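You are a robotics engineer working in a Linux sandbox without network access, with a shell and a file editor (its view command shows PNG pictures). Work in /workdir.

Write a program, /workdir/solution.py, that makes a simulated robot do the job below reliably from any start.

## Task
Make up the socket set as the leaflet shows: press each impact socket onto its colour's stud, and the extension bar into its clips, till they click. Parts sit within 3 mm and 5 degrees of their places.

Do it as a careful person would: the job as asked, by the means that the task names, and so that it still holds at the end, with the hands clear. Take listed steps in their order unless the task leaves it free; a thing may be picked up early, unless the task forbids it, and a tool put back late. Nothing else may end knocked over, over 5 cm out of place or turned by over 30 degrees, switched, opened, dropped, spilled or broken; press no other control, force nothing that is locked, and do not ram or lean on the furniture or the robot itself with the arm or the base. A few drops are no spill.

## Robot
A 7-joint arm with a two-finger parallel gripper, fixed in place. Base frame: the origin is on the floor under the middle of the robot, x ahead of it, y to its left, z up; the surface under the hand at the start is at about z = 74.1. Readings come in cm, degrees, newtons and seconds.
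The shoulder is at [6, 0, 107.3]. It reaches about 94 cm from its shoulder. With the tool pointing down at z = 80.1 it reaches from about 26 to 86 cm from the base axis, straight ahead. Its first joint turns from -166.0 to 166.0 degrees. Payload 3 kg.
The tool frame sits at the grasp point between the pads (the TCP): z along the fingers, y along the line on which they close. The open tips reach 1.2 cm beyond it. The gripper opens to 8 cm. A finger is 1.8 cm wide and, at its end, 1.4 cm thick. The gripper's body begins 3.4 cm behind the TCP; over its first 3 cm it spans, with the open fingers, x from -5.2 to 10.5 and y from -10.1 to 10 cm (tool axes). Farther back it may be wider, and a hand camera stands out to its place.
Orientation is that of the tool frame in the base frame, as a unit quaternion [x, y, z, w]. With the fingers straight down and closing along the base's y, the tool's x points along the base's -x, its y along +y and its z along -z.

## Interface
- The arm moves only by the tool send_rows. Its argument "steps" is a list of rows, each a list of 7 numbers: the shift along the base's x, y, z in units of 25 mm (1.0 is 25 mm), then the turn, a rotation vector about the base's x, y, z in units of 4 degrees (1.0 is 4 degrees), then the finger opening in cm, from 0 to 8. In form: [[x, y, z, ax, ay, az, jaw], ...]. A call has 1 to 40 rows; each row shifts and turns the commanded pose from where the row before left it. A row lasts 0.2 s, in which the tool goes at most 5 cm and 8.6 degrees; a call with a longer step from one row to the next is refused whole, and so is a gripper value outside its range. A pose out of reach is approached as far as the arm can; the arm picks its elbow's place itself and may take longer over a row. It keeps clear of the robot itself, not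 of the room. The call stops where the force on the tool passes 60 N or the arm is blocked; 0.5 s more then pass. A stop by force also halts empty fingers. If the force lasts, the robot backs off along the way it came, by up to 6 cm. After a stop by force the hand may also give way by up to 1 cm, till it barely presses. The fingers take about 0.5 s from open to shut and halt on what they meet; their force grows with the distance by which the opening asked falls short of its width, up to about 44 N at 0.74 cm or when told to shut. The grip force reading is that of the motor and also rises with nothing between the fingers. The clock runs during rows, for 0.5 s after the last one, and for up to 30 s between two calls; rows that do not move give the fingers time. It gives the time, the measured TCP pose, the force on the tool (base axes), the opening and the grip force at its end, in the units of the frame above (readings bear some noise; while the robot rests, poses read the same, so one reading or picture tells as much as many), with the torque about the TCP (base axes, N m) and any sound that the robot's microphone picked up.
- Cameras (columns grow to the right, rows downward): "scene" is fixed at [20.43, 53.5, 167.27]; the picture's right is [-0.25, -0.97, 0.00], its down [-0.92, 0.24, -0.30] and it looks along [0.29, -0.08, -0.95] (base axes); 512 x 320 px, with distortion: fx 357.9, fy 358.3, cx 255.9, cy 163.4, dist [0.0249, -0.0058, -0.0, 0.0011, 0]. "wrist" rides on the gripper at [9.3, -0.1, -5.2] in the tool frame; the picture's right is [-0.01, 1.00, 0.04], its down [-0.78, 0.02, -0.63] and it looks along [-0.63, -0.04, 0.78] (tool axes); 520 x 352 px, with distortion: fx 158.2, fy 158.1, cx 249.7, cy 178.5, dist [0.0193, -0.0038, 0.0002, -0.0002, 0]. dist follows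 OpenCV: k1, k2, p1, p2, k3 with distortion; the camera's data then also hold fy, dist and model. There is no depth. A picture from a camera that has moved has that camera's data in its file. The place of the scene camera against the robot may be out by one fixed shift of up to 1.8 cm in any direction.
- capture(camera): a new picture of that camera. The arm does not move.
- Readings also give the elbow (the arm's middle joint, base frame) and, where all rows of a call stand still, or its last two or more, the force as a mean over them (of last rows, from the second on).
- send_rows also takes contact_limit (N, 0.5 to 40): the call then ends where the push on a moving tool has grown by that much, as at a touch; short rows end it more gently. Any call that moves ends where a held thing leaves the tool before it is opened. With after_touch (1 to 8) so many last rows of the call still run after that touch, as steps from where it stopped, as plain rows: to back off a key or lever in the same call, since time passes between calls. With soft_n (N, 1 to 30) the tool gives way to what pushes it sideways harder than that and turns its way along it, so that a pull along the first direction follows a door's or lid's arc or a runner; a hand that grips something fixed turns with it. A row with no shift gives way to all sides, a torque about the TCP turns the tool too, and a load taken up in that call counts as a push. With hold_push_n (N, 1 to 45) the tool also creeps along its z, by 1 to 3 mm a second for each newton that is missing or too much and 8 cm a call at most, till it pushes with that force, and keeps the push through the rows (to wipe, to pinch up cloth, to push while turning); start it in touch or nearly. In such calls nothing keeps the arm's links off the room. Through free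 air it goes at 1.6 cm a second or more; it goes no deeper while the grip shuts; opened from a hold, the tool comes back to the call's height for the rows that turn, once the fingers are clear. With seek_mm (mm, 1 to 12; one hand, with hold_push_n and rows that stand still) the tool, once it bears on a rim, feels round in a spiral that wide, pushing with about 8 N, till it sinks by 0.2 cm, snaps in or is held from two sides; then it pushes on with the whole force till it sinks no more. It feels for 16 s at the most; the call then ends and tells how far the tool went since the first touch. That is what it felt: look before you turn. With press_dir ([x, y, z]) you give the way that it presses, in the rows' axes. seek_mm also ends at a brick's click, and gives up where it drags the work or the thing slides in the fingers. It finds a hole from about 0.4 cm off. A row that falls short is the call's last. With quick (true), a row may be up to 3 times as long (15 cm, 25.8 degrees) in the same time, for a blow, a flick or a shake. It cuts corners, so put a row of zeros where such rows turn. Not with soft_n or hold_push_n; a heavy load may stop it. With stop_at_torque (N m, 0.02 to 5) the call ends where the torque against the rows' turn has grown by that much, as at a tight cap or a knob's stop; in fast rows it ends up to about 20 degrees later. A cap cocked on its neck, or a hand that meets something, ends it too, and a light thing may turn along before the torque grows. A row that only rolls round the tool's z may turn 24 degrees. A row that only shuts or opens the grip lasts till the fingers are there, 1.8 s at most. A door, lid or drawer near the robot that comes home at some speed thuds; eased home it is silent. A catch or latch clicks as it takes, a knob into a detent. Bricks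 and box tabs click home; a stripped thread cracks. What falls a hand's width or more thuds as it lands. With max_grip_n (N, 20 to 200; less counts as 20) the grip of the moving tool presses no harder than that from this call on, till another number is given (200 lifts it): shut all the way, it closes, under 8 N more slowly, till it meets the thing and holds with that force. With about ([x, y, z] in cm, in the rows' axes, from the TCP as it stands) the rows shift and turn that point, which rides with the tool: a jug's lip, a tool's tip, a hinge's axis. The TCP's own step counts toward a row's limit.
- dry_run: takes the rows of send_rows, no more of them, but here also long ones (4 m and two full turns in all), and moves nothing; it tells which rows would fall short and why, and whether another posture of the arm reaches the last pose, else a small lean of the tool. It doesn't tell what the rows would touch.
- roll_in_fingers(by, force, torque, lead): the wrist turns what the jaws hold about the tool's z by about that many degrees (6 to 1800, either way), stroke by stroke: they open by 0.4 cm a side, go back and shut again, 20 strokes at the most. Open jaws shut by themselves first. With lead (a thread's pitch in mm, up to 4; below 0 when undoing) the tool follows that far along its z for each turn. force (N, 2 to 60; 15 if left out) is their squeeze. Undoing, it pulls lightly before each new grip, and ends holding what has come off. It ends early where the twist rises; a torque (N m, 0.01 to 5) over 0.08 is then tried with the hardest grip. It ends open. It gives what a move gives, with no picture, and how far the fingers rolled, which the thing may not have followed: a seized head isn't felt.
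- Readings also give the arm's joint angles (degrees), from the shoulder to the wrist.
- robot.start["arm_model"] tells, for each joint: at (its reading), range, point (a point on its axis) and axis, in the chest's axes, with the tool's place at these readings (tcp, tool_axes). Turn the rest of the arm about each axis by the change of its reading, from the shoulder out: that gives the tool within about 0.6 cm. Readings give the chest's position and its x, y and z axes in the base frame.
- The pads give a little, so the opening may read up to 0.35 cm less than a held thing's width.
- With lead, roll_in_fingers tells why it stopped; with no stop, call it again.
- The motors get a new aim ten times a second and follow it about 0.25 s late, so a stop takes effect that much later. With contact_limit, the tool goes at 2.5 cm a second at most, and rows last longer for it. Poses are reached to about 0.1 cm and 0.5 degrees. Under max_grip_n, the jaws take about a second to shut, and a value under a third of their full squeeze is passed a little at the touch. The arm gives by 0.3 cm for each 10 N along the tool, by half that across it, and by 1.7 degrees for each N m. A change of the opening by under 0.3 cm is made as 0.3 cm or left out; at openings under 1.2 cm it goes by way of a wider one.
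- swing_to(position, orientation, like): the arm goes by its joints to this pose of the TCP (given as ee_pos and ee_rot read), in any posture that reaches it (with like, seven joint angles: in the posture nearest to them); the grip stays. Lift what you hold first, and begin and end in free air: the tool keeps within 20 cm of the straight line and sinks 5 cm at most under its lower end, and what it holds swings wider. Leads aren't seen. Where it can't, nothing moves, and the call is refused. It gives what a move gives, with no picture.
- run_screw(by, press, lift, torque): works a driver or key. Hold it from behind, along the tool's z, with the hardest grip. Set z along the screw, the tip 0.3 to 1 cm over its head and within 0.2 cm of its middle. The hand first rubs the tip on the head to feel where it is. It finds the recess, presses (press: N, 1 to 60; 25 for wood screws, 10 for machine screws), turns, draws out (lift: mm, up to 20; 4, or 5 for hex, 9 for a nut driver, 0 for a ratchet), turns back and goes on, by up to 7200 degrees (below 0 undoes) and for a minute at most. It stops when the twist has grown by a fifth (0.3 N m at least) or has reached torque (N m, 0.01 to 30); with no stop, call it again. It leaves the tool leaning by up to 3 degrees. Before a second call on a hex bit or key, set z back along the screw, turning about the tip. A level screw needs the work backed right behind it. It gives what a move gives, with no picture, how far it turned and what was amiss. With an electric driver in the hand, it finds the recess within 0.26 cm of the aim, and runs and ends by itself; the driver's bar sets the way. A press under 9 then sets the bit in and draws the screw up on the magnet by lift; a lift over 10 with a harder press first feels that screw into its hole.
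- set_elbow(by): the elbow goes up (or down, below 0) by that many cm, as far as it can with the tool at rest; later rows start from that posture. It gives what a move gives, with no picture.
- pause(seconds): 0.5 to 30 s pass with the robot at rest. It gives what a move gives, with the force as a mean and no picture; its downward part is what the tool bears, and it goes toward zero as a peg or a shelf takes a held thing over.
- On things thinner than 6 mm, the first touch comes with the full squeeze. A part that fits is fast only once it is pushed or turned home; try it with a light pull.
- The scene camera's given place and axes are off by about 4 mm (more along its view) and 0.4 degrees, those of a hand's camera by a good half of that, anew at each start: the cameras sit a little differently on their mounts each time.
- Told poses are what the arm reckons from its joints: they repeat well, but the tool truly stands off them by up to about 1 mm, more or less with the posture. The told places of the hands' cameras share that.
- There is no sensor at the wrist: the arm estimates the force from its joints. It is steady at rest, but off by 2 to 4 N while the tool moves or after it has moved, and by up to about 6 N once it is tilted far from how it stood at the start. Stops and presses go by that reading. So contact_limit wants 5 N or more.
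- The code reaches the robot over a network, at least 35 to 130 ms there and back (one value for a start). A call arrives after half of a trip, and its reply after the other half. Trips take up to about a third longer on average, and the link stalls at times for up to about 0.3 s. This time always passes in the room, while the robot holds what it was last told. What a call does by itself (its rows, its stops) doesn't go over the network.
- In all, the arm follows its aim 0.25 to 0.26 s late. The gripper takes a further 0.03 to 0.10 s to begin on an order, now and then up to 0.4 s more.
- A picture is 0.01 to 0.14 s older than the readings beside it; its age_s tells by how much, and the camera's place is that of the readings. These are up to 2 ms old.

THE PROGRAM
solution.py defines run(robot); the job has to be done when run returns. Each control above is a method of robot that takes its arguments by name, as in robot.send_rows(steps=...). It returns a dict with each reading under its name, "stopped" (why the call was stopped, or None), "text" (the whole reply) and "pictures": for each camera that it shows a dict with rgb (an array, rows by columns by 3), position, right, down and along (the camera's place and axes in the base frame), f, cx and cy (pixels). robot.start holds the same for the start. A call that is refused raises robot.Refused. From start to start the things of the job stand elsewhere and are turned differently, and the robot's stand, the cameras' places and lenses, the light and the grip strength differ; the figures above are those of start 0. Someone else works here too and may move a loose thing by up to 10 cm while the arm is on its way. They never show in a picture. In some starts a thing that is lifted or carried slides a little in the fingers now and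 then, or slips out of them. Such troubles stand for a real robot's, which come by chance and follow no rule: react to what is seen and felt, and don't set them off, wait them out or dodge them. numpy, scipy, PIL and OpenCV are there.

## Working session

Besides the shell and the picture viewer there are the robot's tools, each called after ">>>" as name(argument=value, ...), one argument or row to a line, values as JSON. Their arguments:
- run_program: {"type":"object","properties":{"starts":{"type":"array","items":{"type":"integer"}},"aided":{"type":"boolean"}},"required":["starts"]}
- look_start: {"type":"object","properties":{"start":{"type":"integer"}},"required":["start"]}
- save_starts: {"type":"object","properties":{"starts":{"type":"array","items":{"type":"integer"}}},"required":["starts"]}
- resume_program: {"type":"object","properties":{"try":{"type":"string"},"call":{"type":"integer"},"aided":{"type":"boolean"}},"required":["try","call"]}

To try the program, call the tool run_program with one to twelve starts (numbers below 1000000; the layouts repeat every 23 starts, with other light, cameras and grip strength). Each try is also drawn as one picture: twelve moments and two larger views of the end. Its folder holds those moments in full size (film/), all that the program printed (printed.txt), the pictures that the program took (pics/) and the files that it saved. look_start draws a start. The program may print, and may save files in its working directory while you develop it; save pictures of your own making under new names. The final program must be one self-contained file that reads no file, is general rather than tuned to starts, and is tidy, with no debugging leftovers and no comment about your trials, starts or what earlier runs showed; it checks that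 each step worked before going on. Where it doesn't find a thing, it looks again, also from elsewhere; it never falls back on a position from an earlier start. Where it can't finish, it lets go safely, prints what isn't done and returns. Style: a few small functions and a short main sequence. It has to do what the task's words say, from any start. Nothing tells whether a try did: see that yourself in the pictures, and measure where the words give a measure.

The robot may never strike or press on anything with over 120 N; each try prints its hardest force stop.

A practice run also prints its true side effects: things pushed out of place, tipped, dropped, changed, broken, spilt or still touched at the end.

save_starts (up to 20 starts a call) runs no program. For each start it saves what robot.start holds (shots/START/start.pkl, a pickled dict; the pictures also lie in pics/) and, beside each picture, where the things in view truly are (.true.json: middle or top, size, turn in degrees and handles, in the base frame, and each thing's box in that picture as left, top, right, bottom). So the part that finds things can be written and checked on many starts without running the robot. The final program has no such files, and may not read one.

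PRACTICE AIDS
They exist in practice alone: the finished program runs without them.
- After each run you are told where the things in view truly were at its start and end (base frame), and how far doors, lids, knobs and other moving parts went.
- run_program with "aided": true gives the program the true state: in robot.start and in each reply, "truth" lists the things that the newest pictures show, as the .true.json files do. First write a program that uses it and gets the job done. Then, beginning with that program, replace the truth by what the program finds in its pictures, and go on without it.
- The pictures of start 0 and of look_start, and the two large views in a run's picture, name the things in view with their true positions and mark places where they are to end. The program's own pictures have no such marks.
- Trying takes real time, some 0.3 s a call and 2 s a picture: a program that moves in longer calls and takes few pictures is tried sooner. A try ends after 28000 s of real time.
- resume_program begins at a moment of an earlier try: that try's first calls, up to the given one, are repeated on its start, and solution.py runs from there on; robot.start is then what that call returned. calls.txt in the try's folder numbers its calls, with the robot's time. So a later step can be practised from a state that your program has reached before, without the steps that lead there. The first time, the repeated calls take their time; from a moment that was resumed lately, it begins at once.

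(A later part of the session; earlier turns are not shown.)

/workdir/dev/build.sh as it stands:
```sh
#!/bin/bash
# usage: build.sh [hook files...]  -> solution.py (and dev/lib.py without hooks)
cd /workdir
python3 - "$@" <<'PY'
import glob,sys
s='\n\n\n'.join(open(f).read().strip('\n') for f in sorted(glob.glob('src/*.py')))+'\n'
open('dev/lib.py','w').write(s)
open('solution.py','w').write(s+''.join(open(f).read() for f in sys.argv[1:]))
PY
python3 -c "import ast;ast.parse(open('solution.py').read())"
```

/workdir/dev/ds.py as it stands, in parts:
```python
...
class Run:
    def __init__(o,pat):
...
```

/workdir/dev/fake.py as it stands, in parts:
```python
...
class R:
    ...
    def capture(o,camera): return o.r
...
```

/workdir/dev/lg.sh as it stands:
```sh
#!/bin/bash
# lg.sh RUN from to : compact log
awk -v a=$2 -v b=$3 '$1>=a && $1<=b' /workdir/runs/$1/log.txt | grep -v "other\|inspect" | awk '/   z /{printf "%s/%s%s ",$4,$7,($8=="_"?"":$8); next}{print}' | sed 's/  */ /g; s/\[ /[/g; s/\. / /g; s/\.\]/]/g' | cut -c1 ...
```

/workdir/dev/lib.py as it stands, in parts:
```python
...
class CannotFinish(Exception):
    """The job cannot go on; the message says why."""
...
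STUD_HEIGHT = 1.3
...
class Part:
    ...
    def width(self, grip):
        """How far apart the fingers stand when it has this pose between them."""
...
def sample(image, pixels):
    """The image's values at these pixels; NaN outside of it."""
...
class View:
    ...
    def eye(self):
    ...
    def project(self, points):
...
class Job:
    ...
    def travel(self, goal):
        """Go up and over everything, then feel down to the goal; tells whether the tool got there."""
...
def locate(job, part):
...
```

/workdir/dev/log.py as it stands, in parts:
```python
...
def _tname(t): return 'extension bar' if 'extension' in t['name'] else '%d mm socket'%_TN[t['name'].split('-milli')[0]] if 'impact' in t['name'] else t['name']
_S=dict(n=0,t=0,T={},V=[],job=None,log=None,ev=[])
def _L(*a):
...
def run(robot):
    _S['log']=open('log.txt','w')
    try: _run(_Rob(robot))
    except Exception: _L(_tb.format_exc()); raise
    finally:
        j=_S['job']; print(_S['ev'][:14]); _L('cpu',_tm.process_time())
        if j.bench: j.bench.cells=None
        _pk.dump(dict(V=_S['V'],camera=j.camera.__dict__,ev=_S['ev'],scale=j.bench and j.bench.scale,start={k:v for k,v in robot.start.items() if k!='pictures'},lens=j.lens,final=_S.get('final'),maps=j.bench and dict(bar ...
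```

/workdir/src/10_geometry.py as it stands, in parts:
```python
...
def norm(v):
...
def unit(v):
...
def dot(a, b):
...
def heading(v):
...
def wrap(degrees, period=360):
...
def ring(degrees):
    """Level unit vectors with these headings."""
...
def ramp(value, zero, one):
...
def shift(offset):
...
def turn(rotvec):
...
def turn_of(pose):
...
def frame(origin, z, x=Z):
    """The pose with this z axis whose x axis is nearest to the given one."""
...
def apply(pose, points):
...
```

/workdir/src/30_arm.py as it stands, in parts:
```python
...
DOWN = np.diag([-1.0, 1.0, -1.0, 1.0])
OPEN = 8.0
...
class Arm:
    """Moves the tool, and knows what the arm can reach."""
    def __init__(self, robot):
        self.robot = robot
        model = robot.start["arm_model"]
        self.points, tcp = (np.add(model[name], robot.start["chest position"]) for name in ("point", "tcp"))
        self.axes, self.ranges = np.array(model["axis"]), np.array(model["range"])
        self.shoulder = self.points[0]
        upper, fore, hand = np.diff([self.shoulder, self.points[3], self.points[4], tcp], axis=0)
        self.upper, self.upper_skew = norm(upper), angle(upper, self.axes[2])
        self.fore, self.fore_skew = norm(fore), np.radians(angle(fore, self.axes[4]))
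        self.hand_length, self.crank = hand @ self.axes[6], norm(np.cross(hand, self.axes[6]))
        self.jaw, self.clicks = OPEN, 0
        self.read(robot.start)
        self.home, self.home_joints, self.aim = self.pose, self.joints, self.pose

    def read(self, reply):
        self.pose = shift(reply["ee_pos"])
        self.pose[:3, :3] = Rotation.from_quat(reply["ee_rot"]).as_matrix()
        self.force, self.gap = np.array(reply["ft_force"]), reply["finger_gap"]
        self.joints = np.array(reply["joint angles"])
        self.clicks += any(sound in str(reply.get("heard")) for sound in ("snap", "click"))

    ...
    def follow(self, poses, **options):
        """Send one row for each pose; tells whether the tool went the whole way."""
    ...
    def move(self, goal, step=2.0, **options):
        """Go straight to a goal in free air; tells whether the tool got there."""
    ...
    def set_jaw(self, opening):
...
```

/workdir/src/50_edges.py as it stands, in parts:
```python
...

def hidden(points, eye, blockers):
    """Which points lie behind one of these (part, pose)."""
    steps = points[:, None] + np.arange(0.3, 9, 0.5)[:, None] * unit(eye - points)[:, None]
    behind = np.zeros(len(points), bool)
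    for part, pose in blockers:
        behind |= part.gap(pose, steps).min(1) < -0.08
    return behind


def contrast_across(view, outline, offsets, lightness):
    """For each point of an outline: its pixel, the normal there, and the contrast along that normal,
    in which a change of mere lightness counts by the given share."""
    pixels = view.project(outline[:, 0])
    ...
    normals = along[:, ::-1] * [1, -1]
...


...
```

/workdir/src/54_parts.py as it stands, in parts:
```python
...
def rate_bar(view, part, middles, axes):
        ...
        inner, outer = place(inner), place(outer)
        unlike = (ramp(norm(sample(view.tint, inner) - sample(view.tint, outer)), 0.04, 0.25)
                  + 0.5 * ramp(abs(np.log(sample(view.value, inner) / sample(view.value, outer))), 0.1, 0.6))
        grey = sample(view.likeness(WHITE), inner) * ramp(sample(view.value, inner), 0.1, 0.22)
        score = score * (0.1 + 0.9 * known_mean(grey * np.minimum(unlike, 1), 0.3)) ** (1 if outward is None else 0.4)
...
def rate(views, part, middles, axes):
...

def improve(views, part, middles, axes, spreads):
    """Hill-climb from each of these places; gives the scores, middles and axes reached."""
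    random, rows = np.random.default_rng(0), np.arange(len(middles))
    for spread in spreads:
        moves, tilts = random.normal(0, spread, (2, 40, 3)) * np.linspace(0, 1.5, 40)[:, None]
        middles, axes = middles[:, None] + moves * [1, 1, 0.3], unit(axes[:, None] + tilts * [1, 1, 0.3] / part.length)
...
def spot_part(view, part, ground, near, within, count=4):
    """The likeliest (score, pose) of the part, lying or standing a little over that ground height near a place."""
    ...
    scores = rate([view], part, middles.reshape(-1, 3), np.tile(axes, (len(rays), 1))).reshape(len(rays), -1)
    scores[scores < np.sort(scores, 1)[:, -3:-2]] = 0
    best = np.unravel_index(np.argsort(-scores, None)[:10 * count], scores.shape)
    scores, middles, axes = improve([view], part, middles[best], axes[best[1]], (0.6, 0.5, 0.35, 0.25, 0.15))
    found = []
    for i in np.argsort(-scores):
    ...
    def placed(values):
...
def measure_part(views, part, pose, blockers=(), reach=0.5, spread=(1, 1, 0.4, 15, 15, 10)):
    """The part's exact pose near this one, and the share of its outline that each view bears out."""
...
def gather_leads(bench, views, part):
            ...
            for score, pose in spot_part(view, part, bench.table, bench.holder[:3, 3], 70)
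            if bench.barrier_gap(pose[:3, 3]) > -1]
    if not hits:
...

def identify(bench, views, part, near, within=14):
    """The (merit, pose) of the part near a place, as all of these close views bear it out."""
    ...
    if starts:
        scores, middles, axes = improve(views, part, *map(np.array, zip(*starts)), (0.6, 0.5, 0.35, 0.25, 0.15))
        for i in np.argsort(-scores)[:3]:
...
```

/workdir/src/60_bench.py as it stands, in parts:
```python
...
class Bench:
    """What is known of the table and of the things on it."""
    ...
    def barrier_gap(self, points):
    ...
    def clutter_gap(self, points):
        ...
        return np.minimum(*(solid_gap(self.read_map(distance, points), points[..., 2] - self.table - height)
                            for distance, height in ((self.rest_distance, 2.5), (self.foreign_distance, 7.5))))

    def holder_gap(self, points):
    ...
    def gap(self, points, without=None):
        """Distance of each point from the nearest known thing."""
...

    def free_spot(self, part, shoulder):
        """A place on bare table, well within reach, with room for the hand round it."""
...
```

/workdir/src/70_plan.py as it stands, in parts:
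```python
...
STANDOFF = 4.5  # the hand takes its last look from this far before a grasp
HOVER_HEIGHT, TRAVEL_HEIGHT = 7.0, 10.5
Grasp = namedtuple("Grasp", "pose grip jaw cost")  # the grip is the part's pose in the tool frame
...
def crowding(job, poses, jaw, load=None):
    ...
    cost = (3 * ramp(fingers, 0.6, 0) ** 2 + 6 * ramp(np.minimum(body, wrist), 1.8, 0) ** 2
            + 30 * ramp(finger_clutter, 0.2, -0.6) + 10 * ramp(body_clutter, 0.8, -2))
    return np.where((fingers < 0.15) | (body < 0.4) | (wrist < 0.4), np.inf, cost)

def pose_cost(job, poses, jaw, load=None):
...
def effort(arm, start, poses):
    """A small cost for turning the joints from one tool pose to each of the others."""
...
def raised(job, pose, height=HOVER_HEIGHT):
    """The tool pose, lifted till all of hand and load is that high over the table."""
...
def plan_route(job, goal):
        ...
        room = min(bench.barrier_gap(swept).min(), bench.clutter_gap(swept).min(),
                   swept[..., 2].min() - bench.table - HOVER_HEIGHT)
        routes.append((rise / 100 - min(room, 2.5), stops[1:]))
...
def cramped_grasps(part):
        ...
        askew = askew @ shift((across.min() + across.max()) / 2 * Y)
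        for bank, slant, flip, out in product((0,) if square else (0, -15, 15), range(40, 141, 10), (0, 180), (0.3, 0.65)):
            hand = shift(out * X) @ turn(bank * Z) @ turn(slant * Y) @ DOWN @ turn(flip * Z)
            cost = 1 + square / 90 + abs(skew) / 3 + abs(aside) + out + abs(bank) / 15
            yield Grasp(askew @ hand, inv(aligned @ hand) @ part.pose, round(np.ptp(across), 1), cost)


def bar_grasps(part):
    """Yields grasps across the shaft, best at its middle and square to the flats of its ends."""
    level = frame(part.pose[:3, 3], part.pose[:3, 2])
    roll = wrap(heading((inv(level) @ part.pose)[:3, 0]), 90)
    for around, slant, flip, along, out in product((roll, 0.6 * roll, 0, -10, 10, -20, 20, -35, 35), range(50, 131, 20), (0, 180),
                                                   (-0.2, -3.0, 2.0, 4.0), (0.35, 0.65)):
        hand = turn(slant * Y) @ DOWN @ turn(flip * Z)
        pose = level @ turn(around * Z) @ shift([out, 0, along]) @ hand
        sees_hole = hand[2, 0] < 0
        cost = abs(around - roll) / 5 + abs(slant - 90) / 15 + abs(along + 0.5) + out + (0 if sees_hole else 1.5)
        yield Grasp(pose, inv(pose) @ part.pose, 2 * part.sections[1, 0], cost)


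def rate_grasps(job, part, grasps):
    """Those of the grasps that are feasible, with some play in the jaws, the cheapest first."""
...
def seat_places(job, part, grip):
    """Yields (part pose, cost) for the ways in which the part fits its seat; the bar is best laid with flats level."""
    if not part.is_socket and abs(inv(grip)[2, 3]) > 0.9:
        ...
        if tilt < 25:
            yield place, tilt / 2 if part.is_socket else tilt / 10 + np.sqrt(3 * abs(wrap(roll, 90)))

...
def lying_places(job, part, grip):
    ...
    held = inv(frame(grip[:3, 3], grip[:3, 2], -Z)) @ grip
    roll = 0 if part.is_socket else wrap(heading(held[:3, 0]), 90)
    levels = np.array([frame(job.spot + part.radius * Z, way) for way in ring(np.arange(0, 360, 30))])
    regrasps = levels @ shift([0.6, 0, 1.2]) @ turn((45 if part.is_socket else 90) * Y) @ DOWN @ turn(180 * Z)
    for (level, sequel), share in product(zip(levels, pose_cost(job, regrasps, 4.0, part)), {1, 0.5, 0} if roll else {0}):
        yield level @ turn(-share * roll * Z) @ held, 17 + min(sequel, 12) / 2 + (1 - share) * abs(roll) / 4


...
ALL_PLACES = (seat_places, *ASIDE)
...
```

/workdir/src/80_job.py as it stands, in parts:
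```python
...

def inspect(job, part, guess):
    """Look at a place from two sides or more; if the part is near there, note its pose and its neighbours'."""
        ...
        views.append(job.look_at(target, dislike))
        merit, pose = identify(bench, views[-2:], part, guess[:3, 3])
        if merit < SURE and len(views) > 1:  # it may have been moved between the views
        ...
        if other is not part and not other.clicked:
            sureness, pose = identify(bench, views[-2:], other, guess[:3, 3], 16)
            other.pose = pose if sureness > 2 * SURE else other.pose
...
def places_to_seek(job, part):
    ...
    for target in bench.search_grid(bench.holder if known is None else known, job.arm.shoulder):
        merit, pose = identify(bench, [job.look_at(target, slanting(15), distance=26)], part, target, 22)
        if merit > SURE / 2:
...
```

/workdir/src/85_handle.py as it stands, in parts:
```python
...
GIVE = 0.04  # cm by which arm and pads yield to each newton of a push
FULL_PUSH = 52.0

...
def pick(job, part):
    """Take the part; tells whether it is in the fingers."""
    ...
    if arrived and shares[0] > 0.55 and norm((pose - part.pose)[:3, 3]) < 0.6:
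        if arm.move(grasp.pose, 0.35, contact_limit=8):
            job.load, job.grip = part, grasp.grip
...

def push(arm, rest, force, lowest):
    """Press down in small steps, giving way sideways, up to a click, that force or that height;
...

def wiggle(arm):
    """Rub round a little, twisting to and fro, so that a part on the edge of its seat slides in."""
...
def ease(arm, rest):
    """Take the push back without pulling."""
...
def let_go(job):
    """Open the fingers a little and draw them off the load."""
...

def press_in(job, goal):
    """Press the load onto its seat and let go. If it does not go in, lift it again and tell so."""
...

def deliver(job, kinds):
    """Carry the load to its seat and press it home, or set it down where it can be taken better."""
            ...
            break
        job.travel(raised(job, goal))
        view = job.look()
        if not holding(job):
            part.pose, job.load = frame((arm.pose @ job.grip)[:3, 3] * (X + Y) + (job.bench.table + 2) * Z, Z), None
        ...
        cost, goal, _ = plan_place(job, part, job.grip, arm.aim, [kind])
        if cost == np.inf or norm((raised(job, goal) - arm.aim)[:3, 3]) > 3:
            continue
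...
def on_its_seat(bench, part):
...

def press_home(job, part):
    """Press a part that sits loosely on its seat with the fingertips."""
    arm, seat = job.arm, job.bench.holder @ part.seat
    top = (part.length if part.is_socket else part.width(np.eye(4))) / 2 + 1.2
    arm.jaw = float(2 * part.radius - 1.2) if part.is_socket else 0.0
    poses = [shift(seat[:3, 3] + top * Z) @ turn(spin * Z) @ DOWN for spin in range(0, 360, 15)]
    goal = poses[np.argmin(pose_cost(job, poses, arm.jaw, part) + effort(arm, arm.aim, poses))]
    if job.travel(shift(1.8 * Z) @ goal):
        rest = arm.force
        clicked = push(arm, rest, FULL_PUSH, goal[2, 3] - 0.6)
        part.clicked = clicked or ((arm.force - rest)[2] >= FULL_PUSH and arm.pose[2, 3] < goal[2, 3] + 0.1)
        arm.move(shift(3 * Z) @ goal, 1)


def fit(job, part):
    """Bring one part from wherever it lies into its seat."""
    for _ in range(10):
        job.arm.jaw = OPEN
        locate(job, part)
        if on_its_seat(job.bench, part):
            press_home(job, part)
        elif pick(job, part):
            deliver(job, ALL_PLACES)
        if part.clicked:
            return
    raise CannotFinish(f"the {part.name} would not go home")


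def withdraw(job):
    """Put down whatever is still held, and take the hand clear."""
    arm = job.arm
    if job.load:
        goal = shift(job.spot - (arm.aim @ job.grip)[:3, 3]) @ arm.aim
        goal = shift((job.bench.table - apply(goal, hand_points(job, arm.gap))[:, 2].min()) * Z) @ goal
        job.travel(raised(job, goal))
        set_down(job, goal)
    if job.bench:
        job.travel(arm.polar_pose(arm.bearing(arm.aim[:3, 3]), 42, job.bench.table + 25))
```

View /workdir/v/a.png

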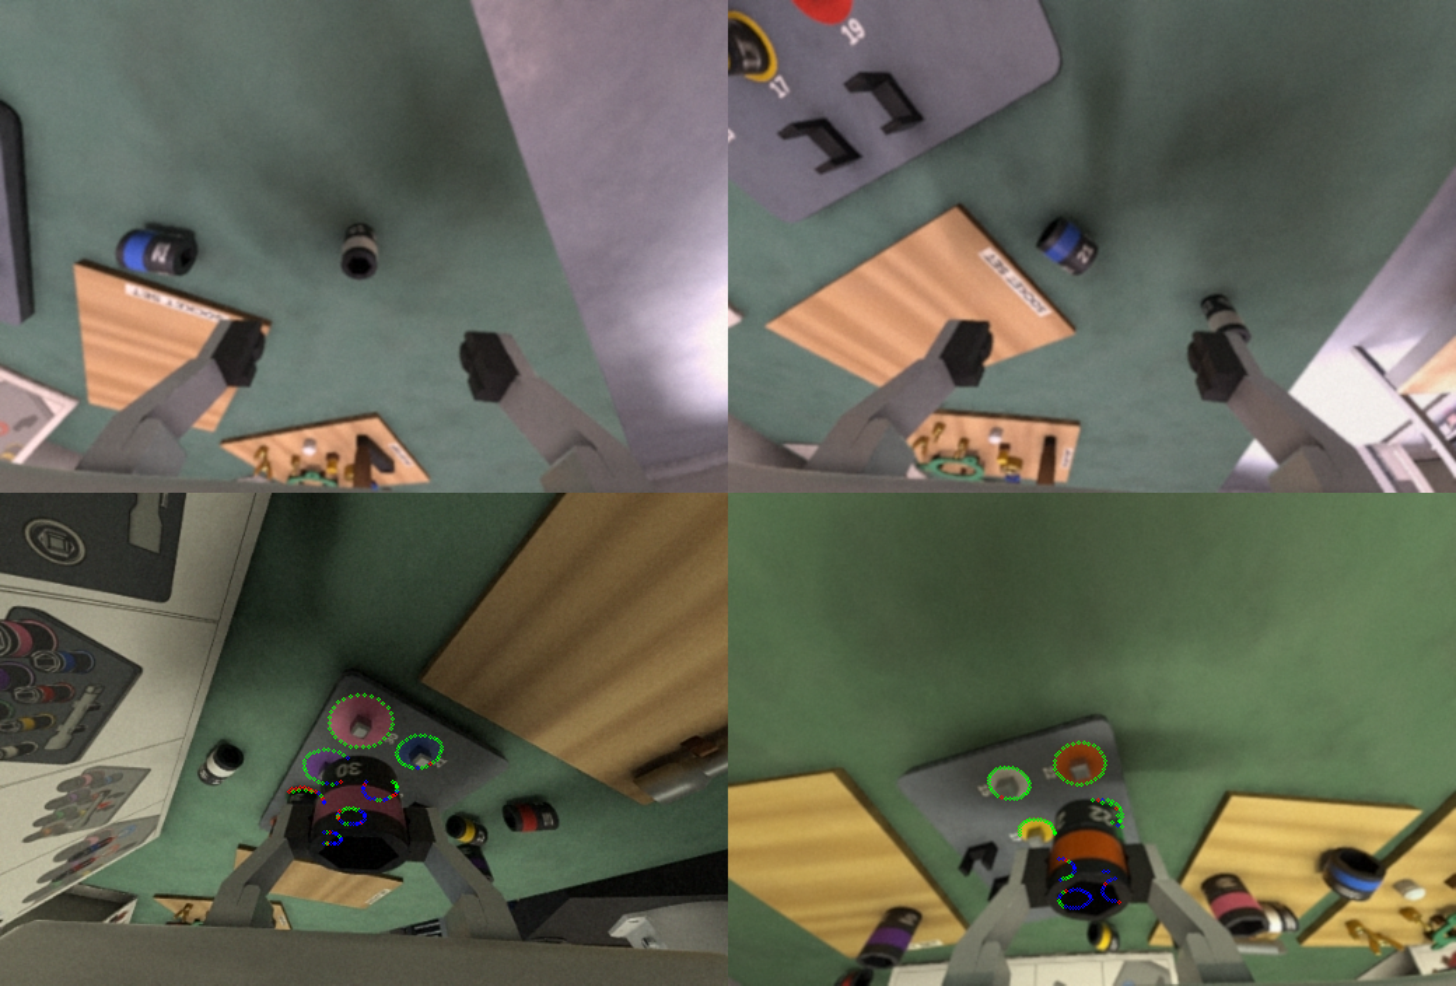

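```bash
cd /workdir; cat > dev/t17.py <<'E'
# single-view identify on run pictures, where truth is in clear view
from ds import *
from multiprocessing import Pool
def one(r):
    R=Run(r); out=[]; ks=[k for k in R.V if k>40]; b=Bench.__new__(Bench); b.chart=lambda v:0; b.__init__(R.V[ks[0]]['holder'],R.D['scale'],[]); b.barriers=[]
    for n in ks:
        d=R.V[n]
        if d['gap']<7.5: continue
        v=R.view(n); b.holder=d['holder']
        for p,(P,c) in zip(b.parts,d['parts']): p.pose,p.clicked=None,c
        for p in b.parts:
            t=d['all'].get(p.name)
            if p.clicked or not t: continue
            c=np.array(t['centre']); uv=v.project(c)
            if norm(c-v.eye)<24 and abs(uv[0]-250)<70 and 90<uv[1]<240:
                m,P=identify(b,[v],p,shift(c+[3,2,0]) if NEW else c+[3,2,0]); out.append((r[4:],n,p.name[:2],m,9 if P is None else norm(P[:3,3]-c)))
    return out
NEW=len(sys.argv)>2
if __name__=='__main__':
    O=sum(Pool(2).map(one,[f.split('/')[-1] for f in sorted(glob.glob('/workdir/runs/'+sys.argv[1]))]),[])
    bad=[o for o in O if o[4]>0.9 or o[3]<0.08]; print(len(O),len(bad),np.quantile([o[3] for o in O],[.05,.25,.5])); print('; '.join('%s %d %s %.2f %.1f'%o for o in bad))
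E
cd dev; time python3 t17.py '018*'; cd ..
python3 - <<'E'
s=open('src/50_edges.py').read()
a=s.index('def hidden'); b=s.index('def contrast_across')
s=s[:a]+'''def hidden(points, eye, blockers):
    """Which points lie behind one of these (part, pose)."""
    toward, behind = unit(eye - points), np.zeros(len(points), bool)
    for part, pose in blockers:
        nearest = dot(pose[:3, 3] - points, toward)[:, None]
        ways = np.maximum(nearest + np.arange(-0.7, 0.71, 0.4 / part.length) * part.length, 0.3)
        behind |= part.gap(pose, points[:, None] + ways[..., None] * toward[:, None]).min(1) < -0.08
    return behind


'''+s[b:]
open('src/50_edges.py','w').write(s)

s=open('src/54_parts.py').read()
s=s.replace('''    scores[scores < np.sort(scores, 1)[:, -3:-2]] = 0
    best = np.unravel_index(np.argsort(-scores, None)[:10 * count], scores.shape)
    scores, middles, axes = improve([view], part, middles[best], axes[best[1]], (0.6, 0.5, 0.35, 0.25, 0.15))
''','''    seeds = np.argsort(-scores.max(1))[:3 * count, None]
    ways = np.c_[np.argsort(-scores, 1)[seeds[:, 0], :3], 0 * seeds]  # the best three, and the first
    scores, middles, axes = improve([view], part, middles[seeds, ways].reshape(-1, 3), axes[ways.ravel()])
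''')
s=s.replace("def improve(views, part, middles, axes, spreads):","def improve(views, part, middles, axes):").replace("    for spread in spreads:\n","    for spread in (0.6, 0.5, 0.35, 0.25, 0.15):\n").replace("zip(*starts)), (0.6, 0.5, 0.35, 0.25, 0.15))","zip(*starts)))")
s=s.replace('''        unlike = (ramp(norm(sample(view.tint, inner) - sample(view.tint, outer)), 0.04, 0.25)
                  + 0.5 * ramp(abs(np.log(sample(view.value, inner) / sample(view.value, outer))), 0.1, 0.6))
''','''        lighter = np.log(sample(view.value, inner) / sample(view.value, outer))
        unlike = (ramp(norm(sample(view.tint, inner) - sample(view.tint, outer)), 0.04, 0.25)
                  + 0.7 * ramp(lighter, 0.05, 0.45) + 0.5 * ramp(-lighter, 0.1, 0.6))
''')
a=s.index('def identify')
s=s[:a]+'''def identify(bench, views, part, guess, within=14):
    """The (merit, pose) of the part near the guessed pose, as all of these close views bear it out."""
    near = guess[:3, 3]
    grounds = [bench.table] + [bench.holder[2, 3]] * int(bench.holder_gap(near) < 4)
    glimpses = sorted(((score, pose, view) for view, ground in product(views, grounds)
                       for score, pose in spot_part(view, part, ground, near, within, 3)), key=first)
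    starts = [(near, guess[:3, 2])]
    for _, pose, view in glimpses[-5:]:
        sight = view.eye - pose[:3, 3]
        middles = pose[:3, 3] + np.arange(-1.5, 3, 0.25)[:, None] * sight / sight[2] * (len(views) > 1)
        for axis in (pose[:3, 2], -pose[:3, 2]):
            starts.append((middles[rate(views, part, middles, np.tile(axis, (len(middles), 1))).argmax()], axis))
    scores, middles, axes = improve(views, part, *map(np.array, zip(*starts)))
    best = 0, guess
    for i in np.argsort(-scores)[:3]:
        if scores[i] > max(0.03, scores.max() / 3):
            pose, shares = measure_part(views, part, frame(middles[i], axes[i]), bench.placed(part))
            score = rate(views, part, pose[None, :3, 3], pose[None, :3, 2])[0]
            best = max(best, (score * shares.min() ** 3 * bench.has_room(part, pose), pose), key=first)
    return best
'''
s=s.replace("            if bench.barrier_gap(pose[:3, 3]) > -1]","            if bench.has_room(part, pose, -1)]")
open('src/54_parts.py','w').write(s)

s=open('src/60_bench.py').read()
s=s.replace('''    def free_spot(''','''    def has_room(self, part, pose, least=0.4):
        """Whether the part can be there at all: not behind a barrier, nor inside the holder or a seated socket."""
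        core = apply(pose, np.linspace(-0.35, 0.35, 5)[:, None] * part.length * Z)
        seated = [other.gap(self.holder @ other.seat, core) for other in self.parts if other.clicked]
        return np.min([self.barrier_gap(core), self.holder_gap(core) + 1, *seated]) > least

    def free_spot(''')
s=s.replace("(self.foreign_distance, 7.5)","(self.foreign_distance, 8.5)")
open('src/60_bench.py','w').write(s)

s=open('src/80_job.py').read()
s=s.replace("part, guess[:3, 3])","part, guess)").replace("other, guess[:3, 3], 16)","other, guess, 16)").replace("part, target, 22)","part, shift(target), 22)")
open('src/80_job.py','w').write(s)
E
dev/build.sh; cd dev; time python3 t17.py '018*' new
```

```text
256 27 [0.02 0.33 0.49]
start0 48 ex 0.01 2.2; start0 250 15 0.04 1.3; start14 98 ex 0.08 0.1; start4 303 15 0.01 13.8; start4 347 15 0.06 0.5; start4 510 ex 0.07 0.5; start4 531 ex 0.03 11.4; start5 412 ex 0.18 1.0; start8 94 15 0.19 1.3; start8 209 17 0.02 1.2; start8 585 ex 0.01 4.6; start8 587 ex 0.00 5.1; start8 601 ex 0.00 9.1; start8 603 ex 0.01 2.4; start8 605 ex 0.01 5.9; start8 612 ex 0.02 1.7; start8 614 ex 0.01 4.1; start8 616 ex 0.05 1.6; start8 619 ex 0.01 10.9; start8 623 ex 0.03 5.6; start8 629 ex 0.00 3.7; start8 634 ex 0.02 6.0; start8 636 ex 0.00 5.1; start8 642 ex 0.00 8.3; start8 645 ex 0.02 8.4; start8 647 ex 0.07 0.3; start8 649 ex 0.01 2.2
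256 19 [0.08 0.33 0.49]
start0 48 ex 0.15 3.2; start0 250 15 0.04 1.3; start12 462 ex 0.39 1.0; start14 98 ex 0.08 0.1; start4 531 ex 0.07 1.1; start5 412 ex 0.20 1.0; start8 94 15 0.19 1.3; start8 209 17 0.02 0.8; start8 587 ex 0.00 8.0; start8 601 ex 0.07 0.3; start8 603 ex 0.01 2.5; start8 612 ex 0.17 3.6; start8 614 ex 0.06 0.2; start8 616 ex 0.06 2.8; start8 623 ex 0.01 9.7; start8 629 ex 0.01 8.3; start8 636 ex 0.01 8.0; start8 645 ex 0.04 8.1; start8 647 ex 0.11 1.0
real	0m48.684s
user	1m25.959s
sys	0m0.506s

real	0m47.746s
user	1m23.808s
sys	0m0.445s
```

```bash
cd /workdir; python3 - <<'E'
s=open('src/70_plan.py').read()
s=s.replace('''            + 30 * ramp(finger_clutter, 0.2, -0.6) + 10 * ramp(body_clutter, 0.8, -2))
    return np.where((fingers < 0.15) | (body < 0.4) | (wrist < 0.4), np.inf, cost)''','''            + 15 * ramp(fingers, 0.15, 0.02) + 25 * ramp(body, 0.5, 0.2)
            + 30 * ramp(finger_clutter, 0.2, -0.6) + 20 * ramp(body_clutter, 0.8, -3))
    return np.where((fingers < 0.02) | (body < 0.2) | (wrist < 0.4), np.inf, cost)''')
s=s.replace('''        for bank, slant, flip, out in product((0,) if square else (0, -15, 15), range(40, 141, 10), (0, 180), (0.3, 0.65)):
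            hand = shift(out * X) @ turn(bank * Z) @ turn(slant * Y) @ DOWN @ turn(flip * Z)
            cost = 1 + square / 90 + abs(skew) / 3 + abs(aside) + out + abs(bank) / 15
            yield Grasp(askew @ hand, inv(aligned @ hand) @ part.pose, round(np.ptp(across), 1), cost)
''','''        for bank, slant, flip, out in product((0, -1, 1), range(40, 141, 10), (0, 180), (0.3, 0.65)):
            hand = turn(slant * Y) @ DOWN @ turn(flip * Z)
            banked = shift(out * X) @ turn(bank * (6 if square else 15) * Z) @ hand
            held = aligned @ (shift(out * X) @ hand if square else banked)
            cost = 1 + square / 90 + abs(skew) / 3 + abs(aside) + out + abs(bank) * (3 if square else 1)
            yield Grasp(askew @ banked, inv(held) @ part.pose, round(np.ptp(across), 1), cost)
''')
open('src/70_plan.py','w').write(s)

s=open('src/30_arm.py').read()
s=s.replace("self.jaw, self.clicks = OPEN, 0","self.jaw, self.heard_click = OPEN, False").replace("self.clicks += any(","self.heard_click |= any(")
open('src/30_arm.py','w').write(s)

s=open('src/85_handle.py').read()
s=s.replace("FULL_PUSH = 52.0","FULL_PUSH = 48.0")
s=s.replace("arm.move(grasp.pose, 0.35, contact_limit=8)","arm.move(grasp.pose, 0.15, contact_limit=8)")
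a=s.index('def push('); b=s.index('def wiggle')
s=s[:a]+'''def push(arm, rest, force, lowest, slippery=0 * X):
    """Press down in small steps up to a click, that force or that height; rest is what the force read in free air.
    The tool gives way sideways, but keeps its place along a direction in which its load may slide."""
    anchor = arm.pose
    while not arm.heard_click and (felt := arm.force - rest)[2] < force and arm.pose[2, 3] > lowest:
        aside = 0.008 * felt * (X + Y)
        aside += slippery * dot(slippery, 0.6 * (anchor - arm.pose)[:3, 3] - aside / 2)
        step = np.clip(GIVE * (force - felt[2]) / 2, 0.15, 0.3)
        if not arm.follow([shift(aside - step * Z) @ arm.aim]):
            break


def rub(arm, along):
    """Draw the tool to and fro while it presses, up to a click: the clips take the bar at one place only."""
    for way in [1] * 7 + [-1] * 14 + [1] * 7:
        if arm.heard_click or not arm.follow([shift(0.1 * way * along) @ arm.aim]):
            break


'''+s[b:]
a=s.index('def press_in('); b=s.index('def deliver')
s=s[:a]+'''def press_home(job, part):
    """Press with the fingertips on a part that sits loosely on its seat."""
    arm, seat = job.arm, job.bench.holder @ part.seat
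    top = (part.length if part.is_socket else part.width(np.eye(4))) / 2 + 1.2
    arm.jaw = float(2 * part.radius - 1.4) if part.is_socket else 0.0
    poses = [shift(seat[:3, 3] + top * Z) @ turn(spin * Z) @ DOWN for spin in range(0, 360, 15)]
    goal = poses[np.argmin(pose_cost(job, poses, arm.jaw, part) + effort(arm, arm.aim, poses))]
    if job.travel(shift(1.5 * Z) @ goal):
        rest, along = arm.force, seat[:3, 2] * (X + Y)
        push(arm, rest, FULL_PUSH, goal[2, 3] - 0.6, along)
        if part.is_socket:
            part.clicked = (arm.force - rest)[2] >= FULL_PUSH and arm.pose[2, 3] < goal[2, 3] + 0.1
        else:
            rub(arm, along)
        arm.move(shift(3 * Z) @ goal, 1)


def press_in(job, goal):
    """Press the load onto its seat and let go. If it does not go in, lift it again and tell so."""
    arm, part, scale = job.arm, job.load, job.bench.scale
    if arm.move(shift((scale * STUD_HEIGHT + 0.35) * Z) @ goal, 0.5, contact_limit=8):
        rest, along = arm.force, (job.bench.holder @ part.seat)[:3, 2] * (X + Y)
        entered, lowest = goal[2, 3] + (0.88 if part.is_socket else 0.4) * scale, goal[2, 3] - 0.5
        push(arm, rest, 12, lowest, along)
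        if arm.pose[2, 3] > entered:
            wiggle(arm)
            push(arm, rest, 16, lowest, along)
        if arm.heard_click or arm.pose[2, 3] <= entered:
            push(arm, rest, FULL_PUSH, lowest, along)
            resisted = (arm.force - rest)[2] > 10
            ease(arm, rest)
            let_go(job)
            if resisted and not arm.heard_click:
                press_home(job, part)
            part.clicked |= arm.heard_click
            return True
    arm.move(shift(3 * Z) @ arm.aim, 1)
    return False


'''+s[b:]
a=s.index('def press_home(job, part):\n    """Press a part that sits'); b=s.index('def withdraw')
s=s[:a]+'''def fit(job, part):
    """Bring one part from wherever it lies into its seat."""
    job.arm.heard_click = False
    for _ in range(12):
        job.arm.jaw = OPEN
        locate(job, part)
        part.clicked = job.arm.heard_click and on_its_seat(job.bench, part)  # it may have fallen home
        job.arm.heard_click = False
        if not part.clicked and pick(job, part):
            deliver(job, ALL_PLACES)
        if part.clicked:
            return
    raise CannotFinish(f"the {part.name} would not go home")


'''+s[b:]
s=s.replace('''        job.travel(raised(job, goal))
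        if kind is not seat_places:
            set_down''','''        arm.move(raised(job, goal), 1)
        if kind is not seat_places:
            set_down''')
s=s.replace("if cost == np.inf or norm((raised(job, goal) - arm.aim)[:3, 3]) > 3:","if cost == np.inf or norm((raised(job, goal) - arm.aim)[:3, 3]) > 3 or norm(turn_of(inv(goal) @ arm.aim)) > 50:")
open('src/85_handle.py','w').write(s)
s=open('dev/log.py').read()
s=s.replace("        j=_S['job']; print(","""        j=_S['job']
        if j.bench and _S['T']:
            T={_tname(t):t for t in robot.capture(camera='scene')['truth']}; _S['final']=T; _L('final tilts',[(k[:2],t['tilt']) for k,t in T.items() if t['tilt']>0 and k[0] in '123e'])
        print(""")
open('dev/log.py','w').write(s)
E
cat > dev/ev.sh <<'E'
#!/bin/bash
# ev.sh NNN : events of all runs of a batch
for d in /workdir/runs/$1_start*; do echo -n "${d##*_start}: "; grep '!!' $d/log.txt | awk '{$2="";$3="";printf "%s;",substr($0,1,50)}' | sed 's/  */ /g'; grep -h "final tilts" $d/log.txt | cut -c22-; done
E
chmod +x dev/ev.sh; dev/build.sh dev/log.py
```

```text
(no output)
```

>>> run_program(
  starts=[8,14],
  aided=true,
)

```text
start 8: the program ran to its end; ended at 1065 s after 757 calls; force stops 0; side effects: none; picture: runs/025_start8/film.png
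truly, at the start (base frame, cm): socket holder middle [62.8, -0.9, 75.0], turned -178.0 degrees; fifteen-millimetre impact socket middle [58.4, 12.8, 75.3], turned -23.0 degrees; seventeen-millimetre impact socket middle [82.4, 14.1, 74.4], turned -4.0 degrees; nineteen-millimetre impact socket middle [69.5, -13.7, 74.6], turned -61.0 degrees; twenty-one-millimetre impact socket middle [78.5, 28.0, 74.7], turned -160.0 degrees; twenty-two-millimetre impact socket middle [69.9, -21.5, 76.0], turned 123.0 degrees; twenty-four-millimetre impact socket middle [58.4, -14.4, 75.2], turned 145.0 degrees; twenty-seven-millimetre impact socket middle [78.6, -3.2, 75.2], turned -122.0 degrees; thirty-millimetre impact socket middle [47.3, 20.4, 76.1], turned 4.0 degrees; long extension bar middle [67.2, 19.1, 75.7], turned 95.0 degrees; socket set parts board middle [58.9, 18.3, 74.3], turned 95.0 degrees; pump crank middle [50.0, 47.1, 77.2], turned -84.0 degrees; shaft cap middle [58.9, 42.1, 74.8], turned -84.0 degrees; priming stopper middle [57.3, 47.6, 75.3], turned -84.0 degrees; wing nut middle [67.3, 42.7, 75.1], turned -89.0 degrees; wing nut middle [63.8, 47.4, 75.1], turned -114.0 degrees
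truly, at the end (base frame, cm): socket holder middle [62.9, -0.9, 75.0], turned -178.0 degrees; fifteen-millimetre impact socket middle [71.5, -0.2, 76.5], turned -177.0 degrees; seventeen-millimetre impact socket middle [65.7, -0.4, 76.5], turned 92.0 degrees; nineteen-millimetre impact socket middle [59.9, -0.6, 76.5], turned -88.0 degrees; twenty-one-millimetre impact socket middle [54.2, -0.9, 76.5], turned -88.0 degrees; twenty-two-millimetre impact socket middle [71.7, -6.0, 76.5], turned -178.0 degrees; twenty-four-millimetre impact socket middle [65.9, -6.2, 76.6], turned -178.0 degrees; twenty-seven-millimetre impact socket middle [60.2, -6.4, 76.7], turned -87.0 degrees; thirty-millimetre impact socket middle [54.4, -6.6, 76.6], turned 2.0 degrees; long extension bar middle [62.6, 4.8, 76.2], turned -178.0 degrees; socket set parts board middle [59.0, 18.3, 74.3], turned 95.0 degrees
All eight sockets and the extension bar have clicked home.
['7:posture', '100:STOP the held thing left the tool; the commanded pose is now the ', '100:heard thud', '102:lost']

start 14: the program ran to its end; ended at 845 s after 638 calls; force stops 0; side effects: none; picture: runs/025_start14/film.png
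truly, at the start (base frame, cm): socket holder middle [56.0, 46.3, 75.7], turned -42.0 degrees; fifteen-millimetre impact socket middle [55.7, 64.0, 75.2], turned 5.0 degrees; seventeen-millimetre impact socket middle [44.9, 39.3, 75.2], turned -153.0 degrees; nineteen-millimetre impact socket middle [64.0, 14.0, 76.2], turned 140.0 degrees; twenty-one-millimetre impact socket middle [28.1, 56.3, 76.4], turned 73.0 degrees; twenty-two-millimetre impact socket middle [68.0, 15.1, 76.7], turned 22.0 degrees; twenty-four-millimetre impact socket middle [64.0, 56.3, 75.9], turned -134.0 degrees; twenty-seven-millimetre impact socket middle [60.0, 22.9, 76.8], turned -97.0 degrees; thirty-millimetre impact socket middle [32.4, 68.4, 76.8], turned 85.0 degrees; long extension bar middle [39.9, 65.3, 75.8], turned 51.0 degrees; socket set parts board middle [67.1, 24.3, 74.4], turned 138.0 degrees
truly, at the end (base frame, cm): socket holder middle [56.0, 46.2, 75.7], turned -42.0 degrees; fifteen-millimetre impact socket middle [49.2, 51.8, 77.2], turned -44.0 degrees; seventeen-millimetre impact socket middle [53.5, 47.9, 77.2], turned -42.0 degrees; nineteen-millimetre impact socket middle [57.9, 44.0, 77.2], turned -40.0 degrees; twenty-one-millimetre impact socket middle [62.3, 40.1, 77.2], turned -133.0 degrees; twenty-two-millimetre impact socket middle [53.1, 56.2, 77.2], turned 45.0 degrees; twenty-four-millimetre impact socket middle [57.5, 52.3, 77.3], turned -134.0 degrees; twenty-seven-millimetre impact socket middle [61.8, 48.4, 77.3], turned -42.0 degrees; thirty-millimetre impact socket middle [66.2, 44.4, 77.3], turned 46.0 degrees; long extension bar middle [52.1, 41.9, 76.9], turned -42.0 degrees; socket set parts board middle [67.1, 24.3, 74.4], turned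 138.0 degrees; socket set parts board middle [35.1, 62.8, 75.1], turned 127.0 degrees
All eight sockets and the extension bar have clicked home.
['113:wiggle', '157:wiggle', '505:wiggle']
```

```bash
cd /workdir
dev/ev.sh 025; dev/lg.sh 025_start8 90 112 170 | grep -v "look\|time_s"; for a in "104 120" "148 166" "495 512"; do dev/lg.sh 025_start14 $a 330 | grep -v "look\|holder"; echo; done; grep -A1 posture runs/025_start8/log.txt
```

```text
14: 113 wiggle;157 wiggle;505 wiggle;[('ex', 12)]
8: 7 posture;100 STOP the held thing left the tool; the comma;100 heard thud;102 lost;[('ex', 4)]
 91 117 id 22 2 0.45 [69.9 -21.6 75.9] ax[-0 0 1] err[-0.02 -0.08 -0.06] tilt 0
 91 117 grasp 22 0.19 jaw 4.74 [-18.7 67.5 77.1 -0.1 -0 -83.2] grip [0 0 1.19] [-0 0 -1] spot [49.2 -18.8 73.14] 0.36
 95 123 pre 0.95 [0.01 0.02 0 ] [69.9 -21.6 75.9] ax[-0 0 1] err[-0.02 -0.08 -0.06] tilt 0
 98 133 picked gap 3.20 of 3.14
100 136 !! STOP the held thing left the tool; the commanded pose is now the 
100 136 !! heard thud
102 138 !! lost
106 142 id 22 1 0.01 [69.9 -6.7 75.5] ax[0.74 0.37 0.56] err[-12.1 -1.23 0.69] tilt 90
111 150 id 22 2 0.07 [82 -5.7 74.8] ax[-0.91 -0.41 0 ] err[-0.02 -0.16 -0.03] tilt 90
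79.89/-2 79.61/-3 79.43/-1 79.39/1 79.38/5 79.38/7 79.38/10 79.38/12 113 152 !! wiggle
78.97/8 78.96/12 78.95/13 78.94/14 78.93/18 78.88/23 78.84/26 

84.08/-5 79.88/-5 79.68/-6 79.48/-2 79.44/1 79.44/5 79.43/7 79.43/10 157 208 !! wiggle
79.25/6 78.97/5 78.97/7 78.97/10 78.97/12 78.92/17 78.88/21 78.85/24 78.22/19snap 

495 660 hand 0.92 [0.07 0 -0.2 ] ang 0.40 roll 1.44 [62.2 40 83 ] ax[0 0.01 1 ] err[-0.03 -0.04 -0.01] tilt 0
83.77/-4 79.72/-3 79.47/-4 79.29/-1 79.27/4 79.27/6 79.24/6 79.24/10 505 672 !! wiggle
78.86/9 78.86/9 78.85/10 78.81/15 78.75/17 78.70/20 78.66/25 

  7    6 !! posture
  7    6 [-37.   3.   0. 118.   0.  69.   0.] [-24.   3. -13. 118.   1.  70.  -0.]
```

```bash
cd /workdir; cat > dev/xroll.py <<'E'

def run(robot):
    np.set_printoptions(precision=2,suppress=True)
    arm=Arm.__new__(Arm); arm.robot=robot; arm.jaw=0; arm.heard_click=False; arm.read(robot.start); arm.aim=arm.pose
    top=arm.pose.copy()
    def truth():
        r=robot.capture(camera='wrist'); t=[t for t in r['truth'] if 'extension' in t['name']][0]; return t
    def say(w): t=truth(); print(w,t['centre'],t['tilt'],arm.heard_click,arm.force.round())
    t=truth(); B=frame(np.array(t['centre']),Z,ring(np.array(t['yaw'])))
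    P=lambda roll,z:shift(z*Z)@B@turn([roll,0,0])@inv(B)@top
    arm.move(P(-22,0)); arm.move(P(-22,-5.0),.4); say('down'); arm.set_jaw(2.6); say('open')
    arm.move(P(-5,-5.1)); arm.set_jaw(0); say('shut'); arm.move(P(-5,-4.7)); arm.move(P(-20,-4.7)); say('rolled')
    rest=arm.force; push(arm,rest,36,0,B[:3,0]); say('pushed'); ease(arm,rest); arm.set_jaw(2.6); say('open')
E
dev/build.sh dev/xroll.py
```

```text
(no output)
```

>>> resume_program(
  try="018_start8",
  call=558,
  aided=true,
)

```text
start 8: the program ran to its end; ended at 910 s after 15 calls; force stops 1, the hardest at 60 N; side effects: wj pump crank was pushed out of place; the hand isn't clear of wj sockets socket24; picture: runs/026_start8/film.png
truly, at the start (base frame, cm): socket holder middle [62.8, -0.9, 75.0], turned -178.0 degrees; fifteen-millimetre impact socket middle [58.4, 12.8, 75.3], turned -23.0 degrees; seventeen-millimetre impact socket middle [82.4, 14.1, 74.4], turned -4.0 degrees; nineteen-millimetre impact socket middle [69.5, -13.7, 74.6], turned -61.0 degrees; twenty-one-millimetre impact socket middle [78.5, 28.0, 74.7], turned -160.0 degrees; twenty-two-millimetre impact socket middle [69.9, -21.5, 76.0], turned 123.0 degrees; twenty-four-millimetre impact socket middle [58.4, -14.4, 75.2], turned 145.0 degrees; twenty-seven-millimetre impact socket middle [78.6, -3.2, 75.2], turned -122.0 degrees; thirty-millimetre impact socket middle [47.3, 20.4, 76.1], turned 4.0 degrees; long extension bar middle [67.2, 19.1, 75.7], turned 95.0 degrees; socket set parts board middle [58.9, 18.3, 74.3], turned 95.0 degrees; pump crank middle [50.0, 47.1, 77.2], turned -84.0 degrees; shaft cap middle [58.9, 42.1, 74.8], turned -84.0 degrees; priming stopper middle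 [57.3, 47.6, 75.3], turned -84.0 degrees; wing nut middle [67.3, 42.7, 75.1], turned -89.0 degrees; wing nut middle [63.8, 47.4, 75.1], turned -114.0 degrees
truly, at the end (base frame, cm): socket holder middle [62.8, -1.1, 75.0], turned -178.0 degrees; fifteen-millimetre impact socket middle [71.4, -0.3, 76.5], turned 90.0 degrees; seventeen-millimetre impact socket middle [65.7, -0.6, 76.5], turned 93.0 degrees; nineteen-millimetre impact socket middle [59.9, -0.8, 76.5], turned 92.0 degrees; twenty-one-millimetre impact socket middle [54.1, -1.0, 76.5], turned 92.0 degrees; twenty-two-millimetre impact socket middle [71.6, -6.1, 76.5], turned 91.0 degrees; twenty-four-millimetre impact socket middle [65.9, -6.3, 76.6], turned -176.0 degrees; twenty-seven-millimetre impact socket middle [60.1, -6.6, 76.6], turned -178.0 degrees; thirty-millimetre impact socket middle [54.3, -6.8, 76.6], turned 3.0 degrees; long extension bar middle [62.6, 4.8, 76.1], turned -178.0 degrees; socket set parts board middle [59.0, 18.3, 74.3], turned 95.0 degrees; leaflet middle [95.1, 0.2, 86.6], turned -84.0 degrees; socket set parts board middle [66.2, -30.8, 73.6], turned 119.0 degrees; shaft cap middle [58.9, 42.1, 74.8], turned -84.0 degrees; wing nut middle [67.3, 42.7, 75.1], turned -89.0 degrees; wing nut middle [63.8, 47.4, 75.1], turned -114.0 degrees
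down [62.7, 4.9, 76.1] 56 False [-11.   6.  33.]
open [62.7, 4.8, 76.2] 58 True [-8. 14. 33.]
shut [62.7, 4.8, 76.2] 58 True [0. 2. 2.]
rolled [62.5, 4.8, 76.1] 57 True [-2.  0.  0.]
pushed [62.6, 4.8, 76.2] 57 True [-2.  0.  0.]
open [62.6, 4.8, 76.1] 56 True [-1.  0.  2.]
```

```bash
cd /workdir
python3 - <<'E'
s=open('src/70_plan.py').read()
a=s.index('def bar_grasps'); b=s.index('def rate_grasps')
s=s[:a]+'''def bar_grasps(part):
    """Yields grasps across the shaft, best at its middle and with the thick end toward the camera."""
    level = frame(part.pose[:3, 3], part.pose[:3, 2])
    for around, slant, flip, along, out in product(range(-33, 34, 11), range(50, 131, 20), (0, 180),
                                                   (-0.2, -3.0, 2.0, 4.0), (0.35, 0.65)):
        hand = turn(slant * Y) @ DOWN @ turn(flip * Z)
        pose = level @ turn(around * Z) @ shift([out, 0, along]) @ hand
        cost = abs(around) / 5 + abs(slant - 90) / 15 + abs(along + 0.5) + out + (0 if hand[2, 0] < 0 else 1.5)
        yield Grasp(pose, inv(pose) @ part.pose, 2 * part.sections[1, 0], cost)


'''+s[b:]
s=s.replace('''fits its seat; the bar is best laid with flats level."""''','''fits its seat."""''')
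s=s.replace("yield place, tilt / 2 if part.is_socket else tilt / 10 + np.sqrt(3 * abs(wrap(roll, 90)))","yield place, tilt / (2 if part.is_socket else 4)")
s=s.replace("    roll = 0 if part.is_socket else wrap(heading(held[:3, 0]), 90)\n","")
s=s.replace('''    for (level, sequel), share in product(zip(levels, pose_cost(job, regrasps, 4.0, part)), {1, 0.5, 0} if roll else {0}):
        yield level @ turn(-share * roll * Z) @ held, 17 + min(sequel, 12) / 2 + (1 - share) * abs(roll) / 4
''','''    for level, sequel in zip(levels, pose_cost(job, regrasps, 4.0, part)):
        yield level @ held, 17 + min(sequel, 12) / 2
''')
s=s.replace("7.0, 10.5","7.0, 9.0").replace("swept[..., 2].min() - bench.table - HOVER_HEIGHT)","swept[..., 2].min() - bench.table - HOVER_HEIGHT + 1.2)")
open('src/70_plan.py','w').write(s)
E
cat > dev/weak.py <<'E'

_push=push
def push(arm,rest,force,lowest,*a):
    l=_S['job'].load
    return _push(arm,rest,min(force,16 if l.is_socket else 10.5) if l else force,lowest,*a)
E
dev/build.sh dev/log.py dev/weak.py
```

```text
(no output)
```

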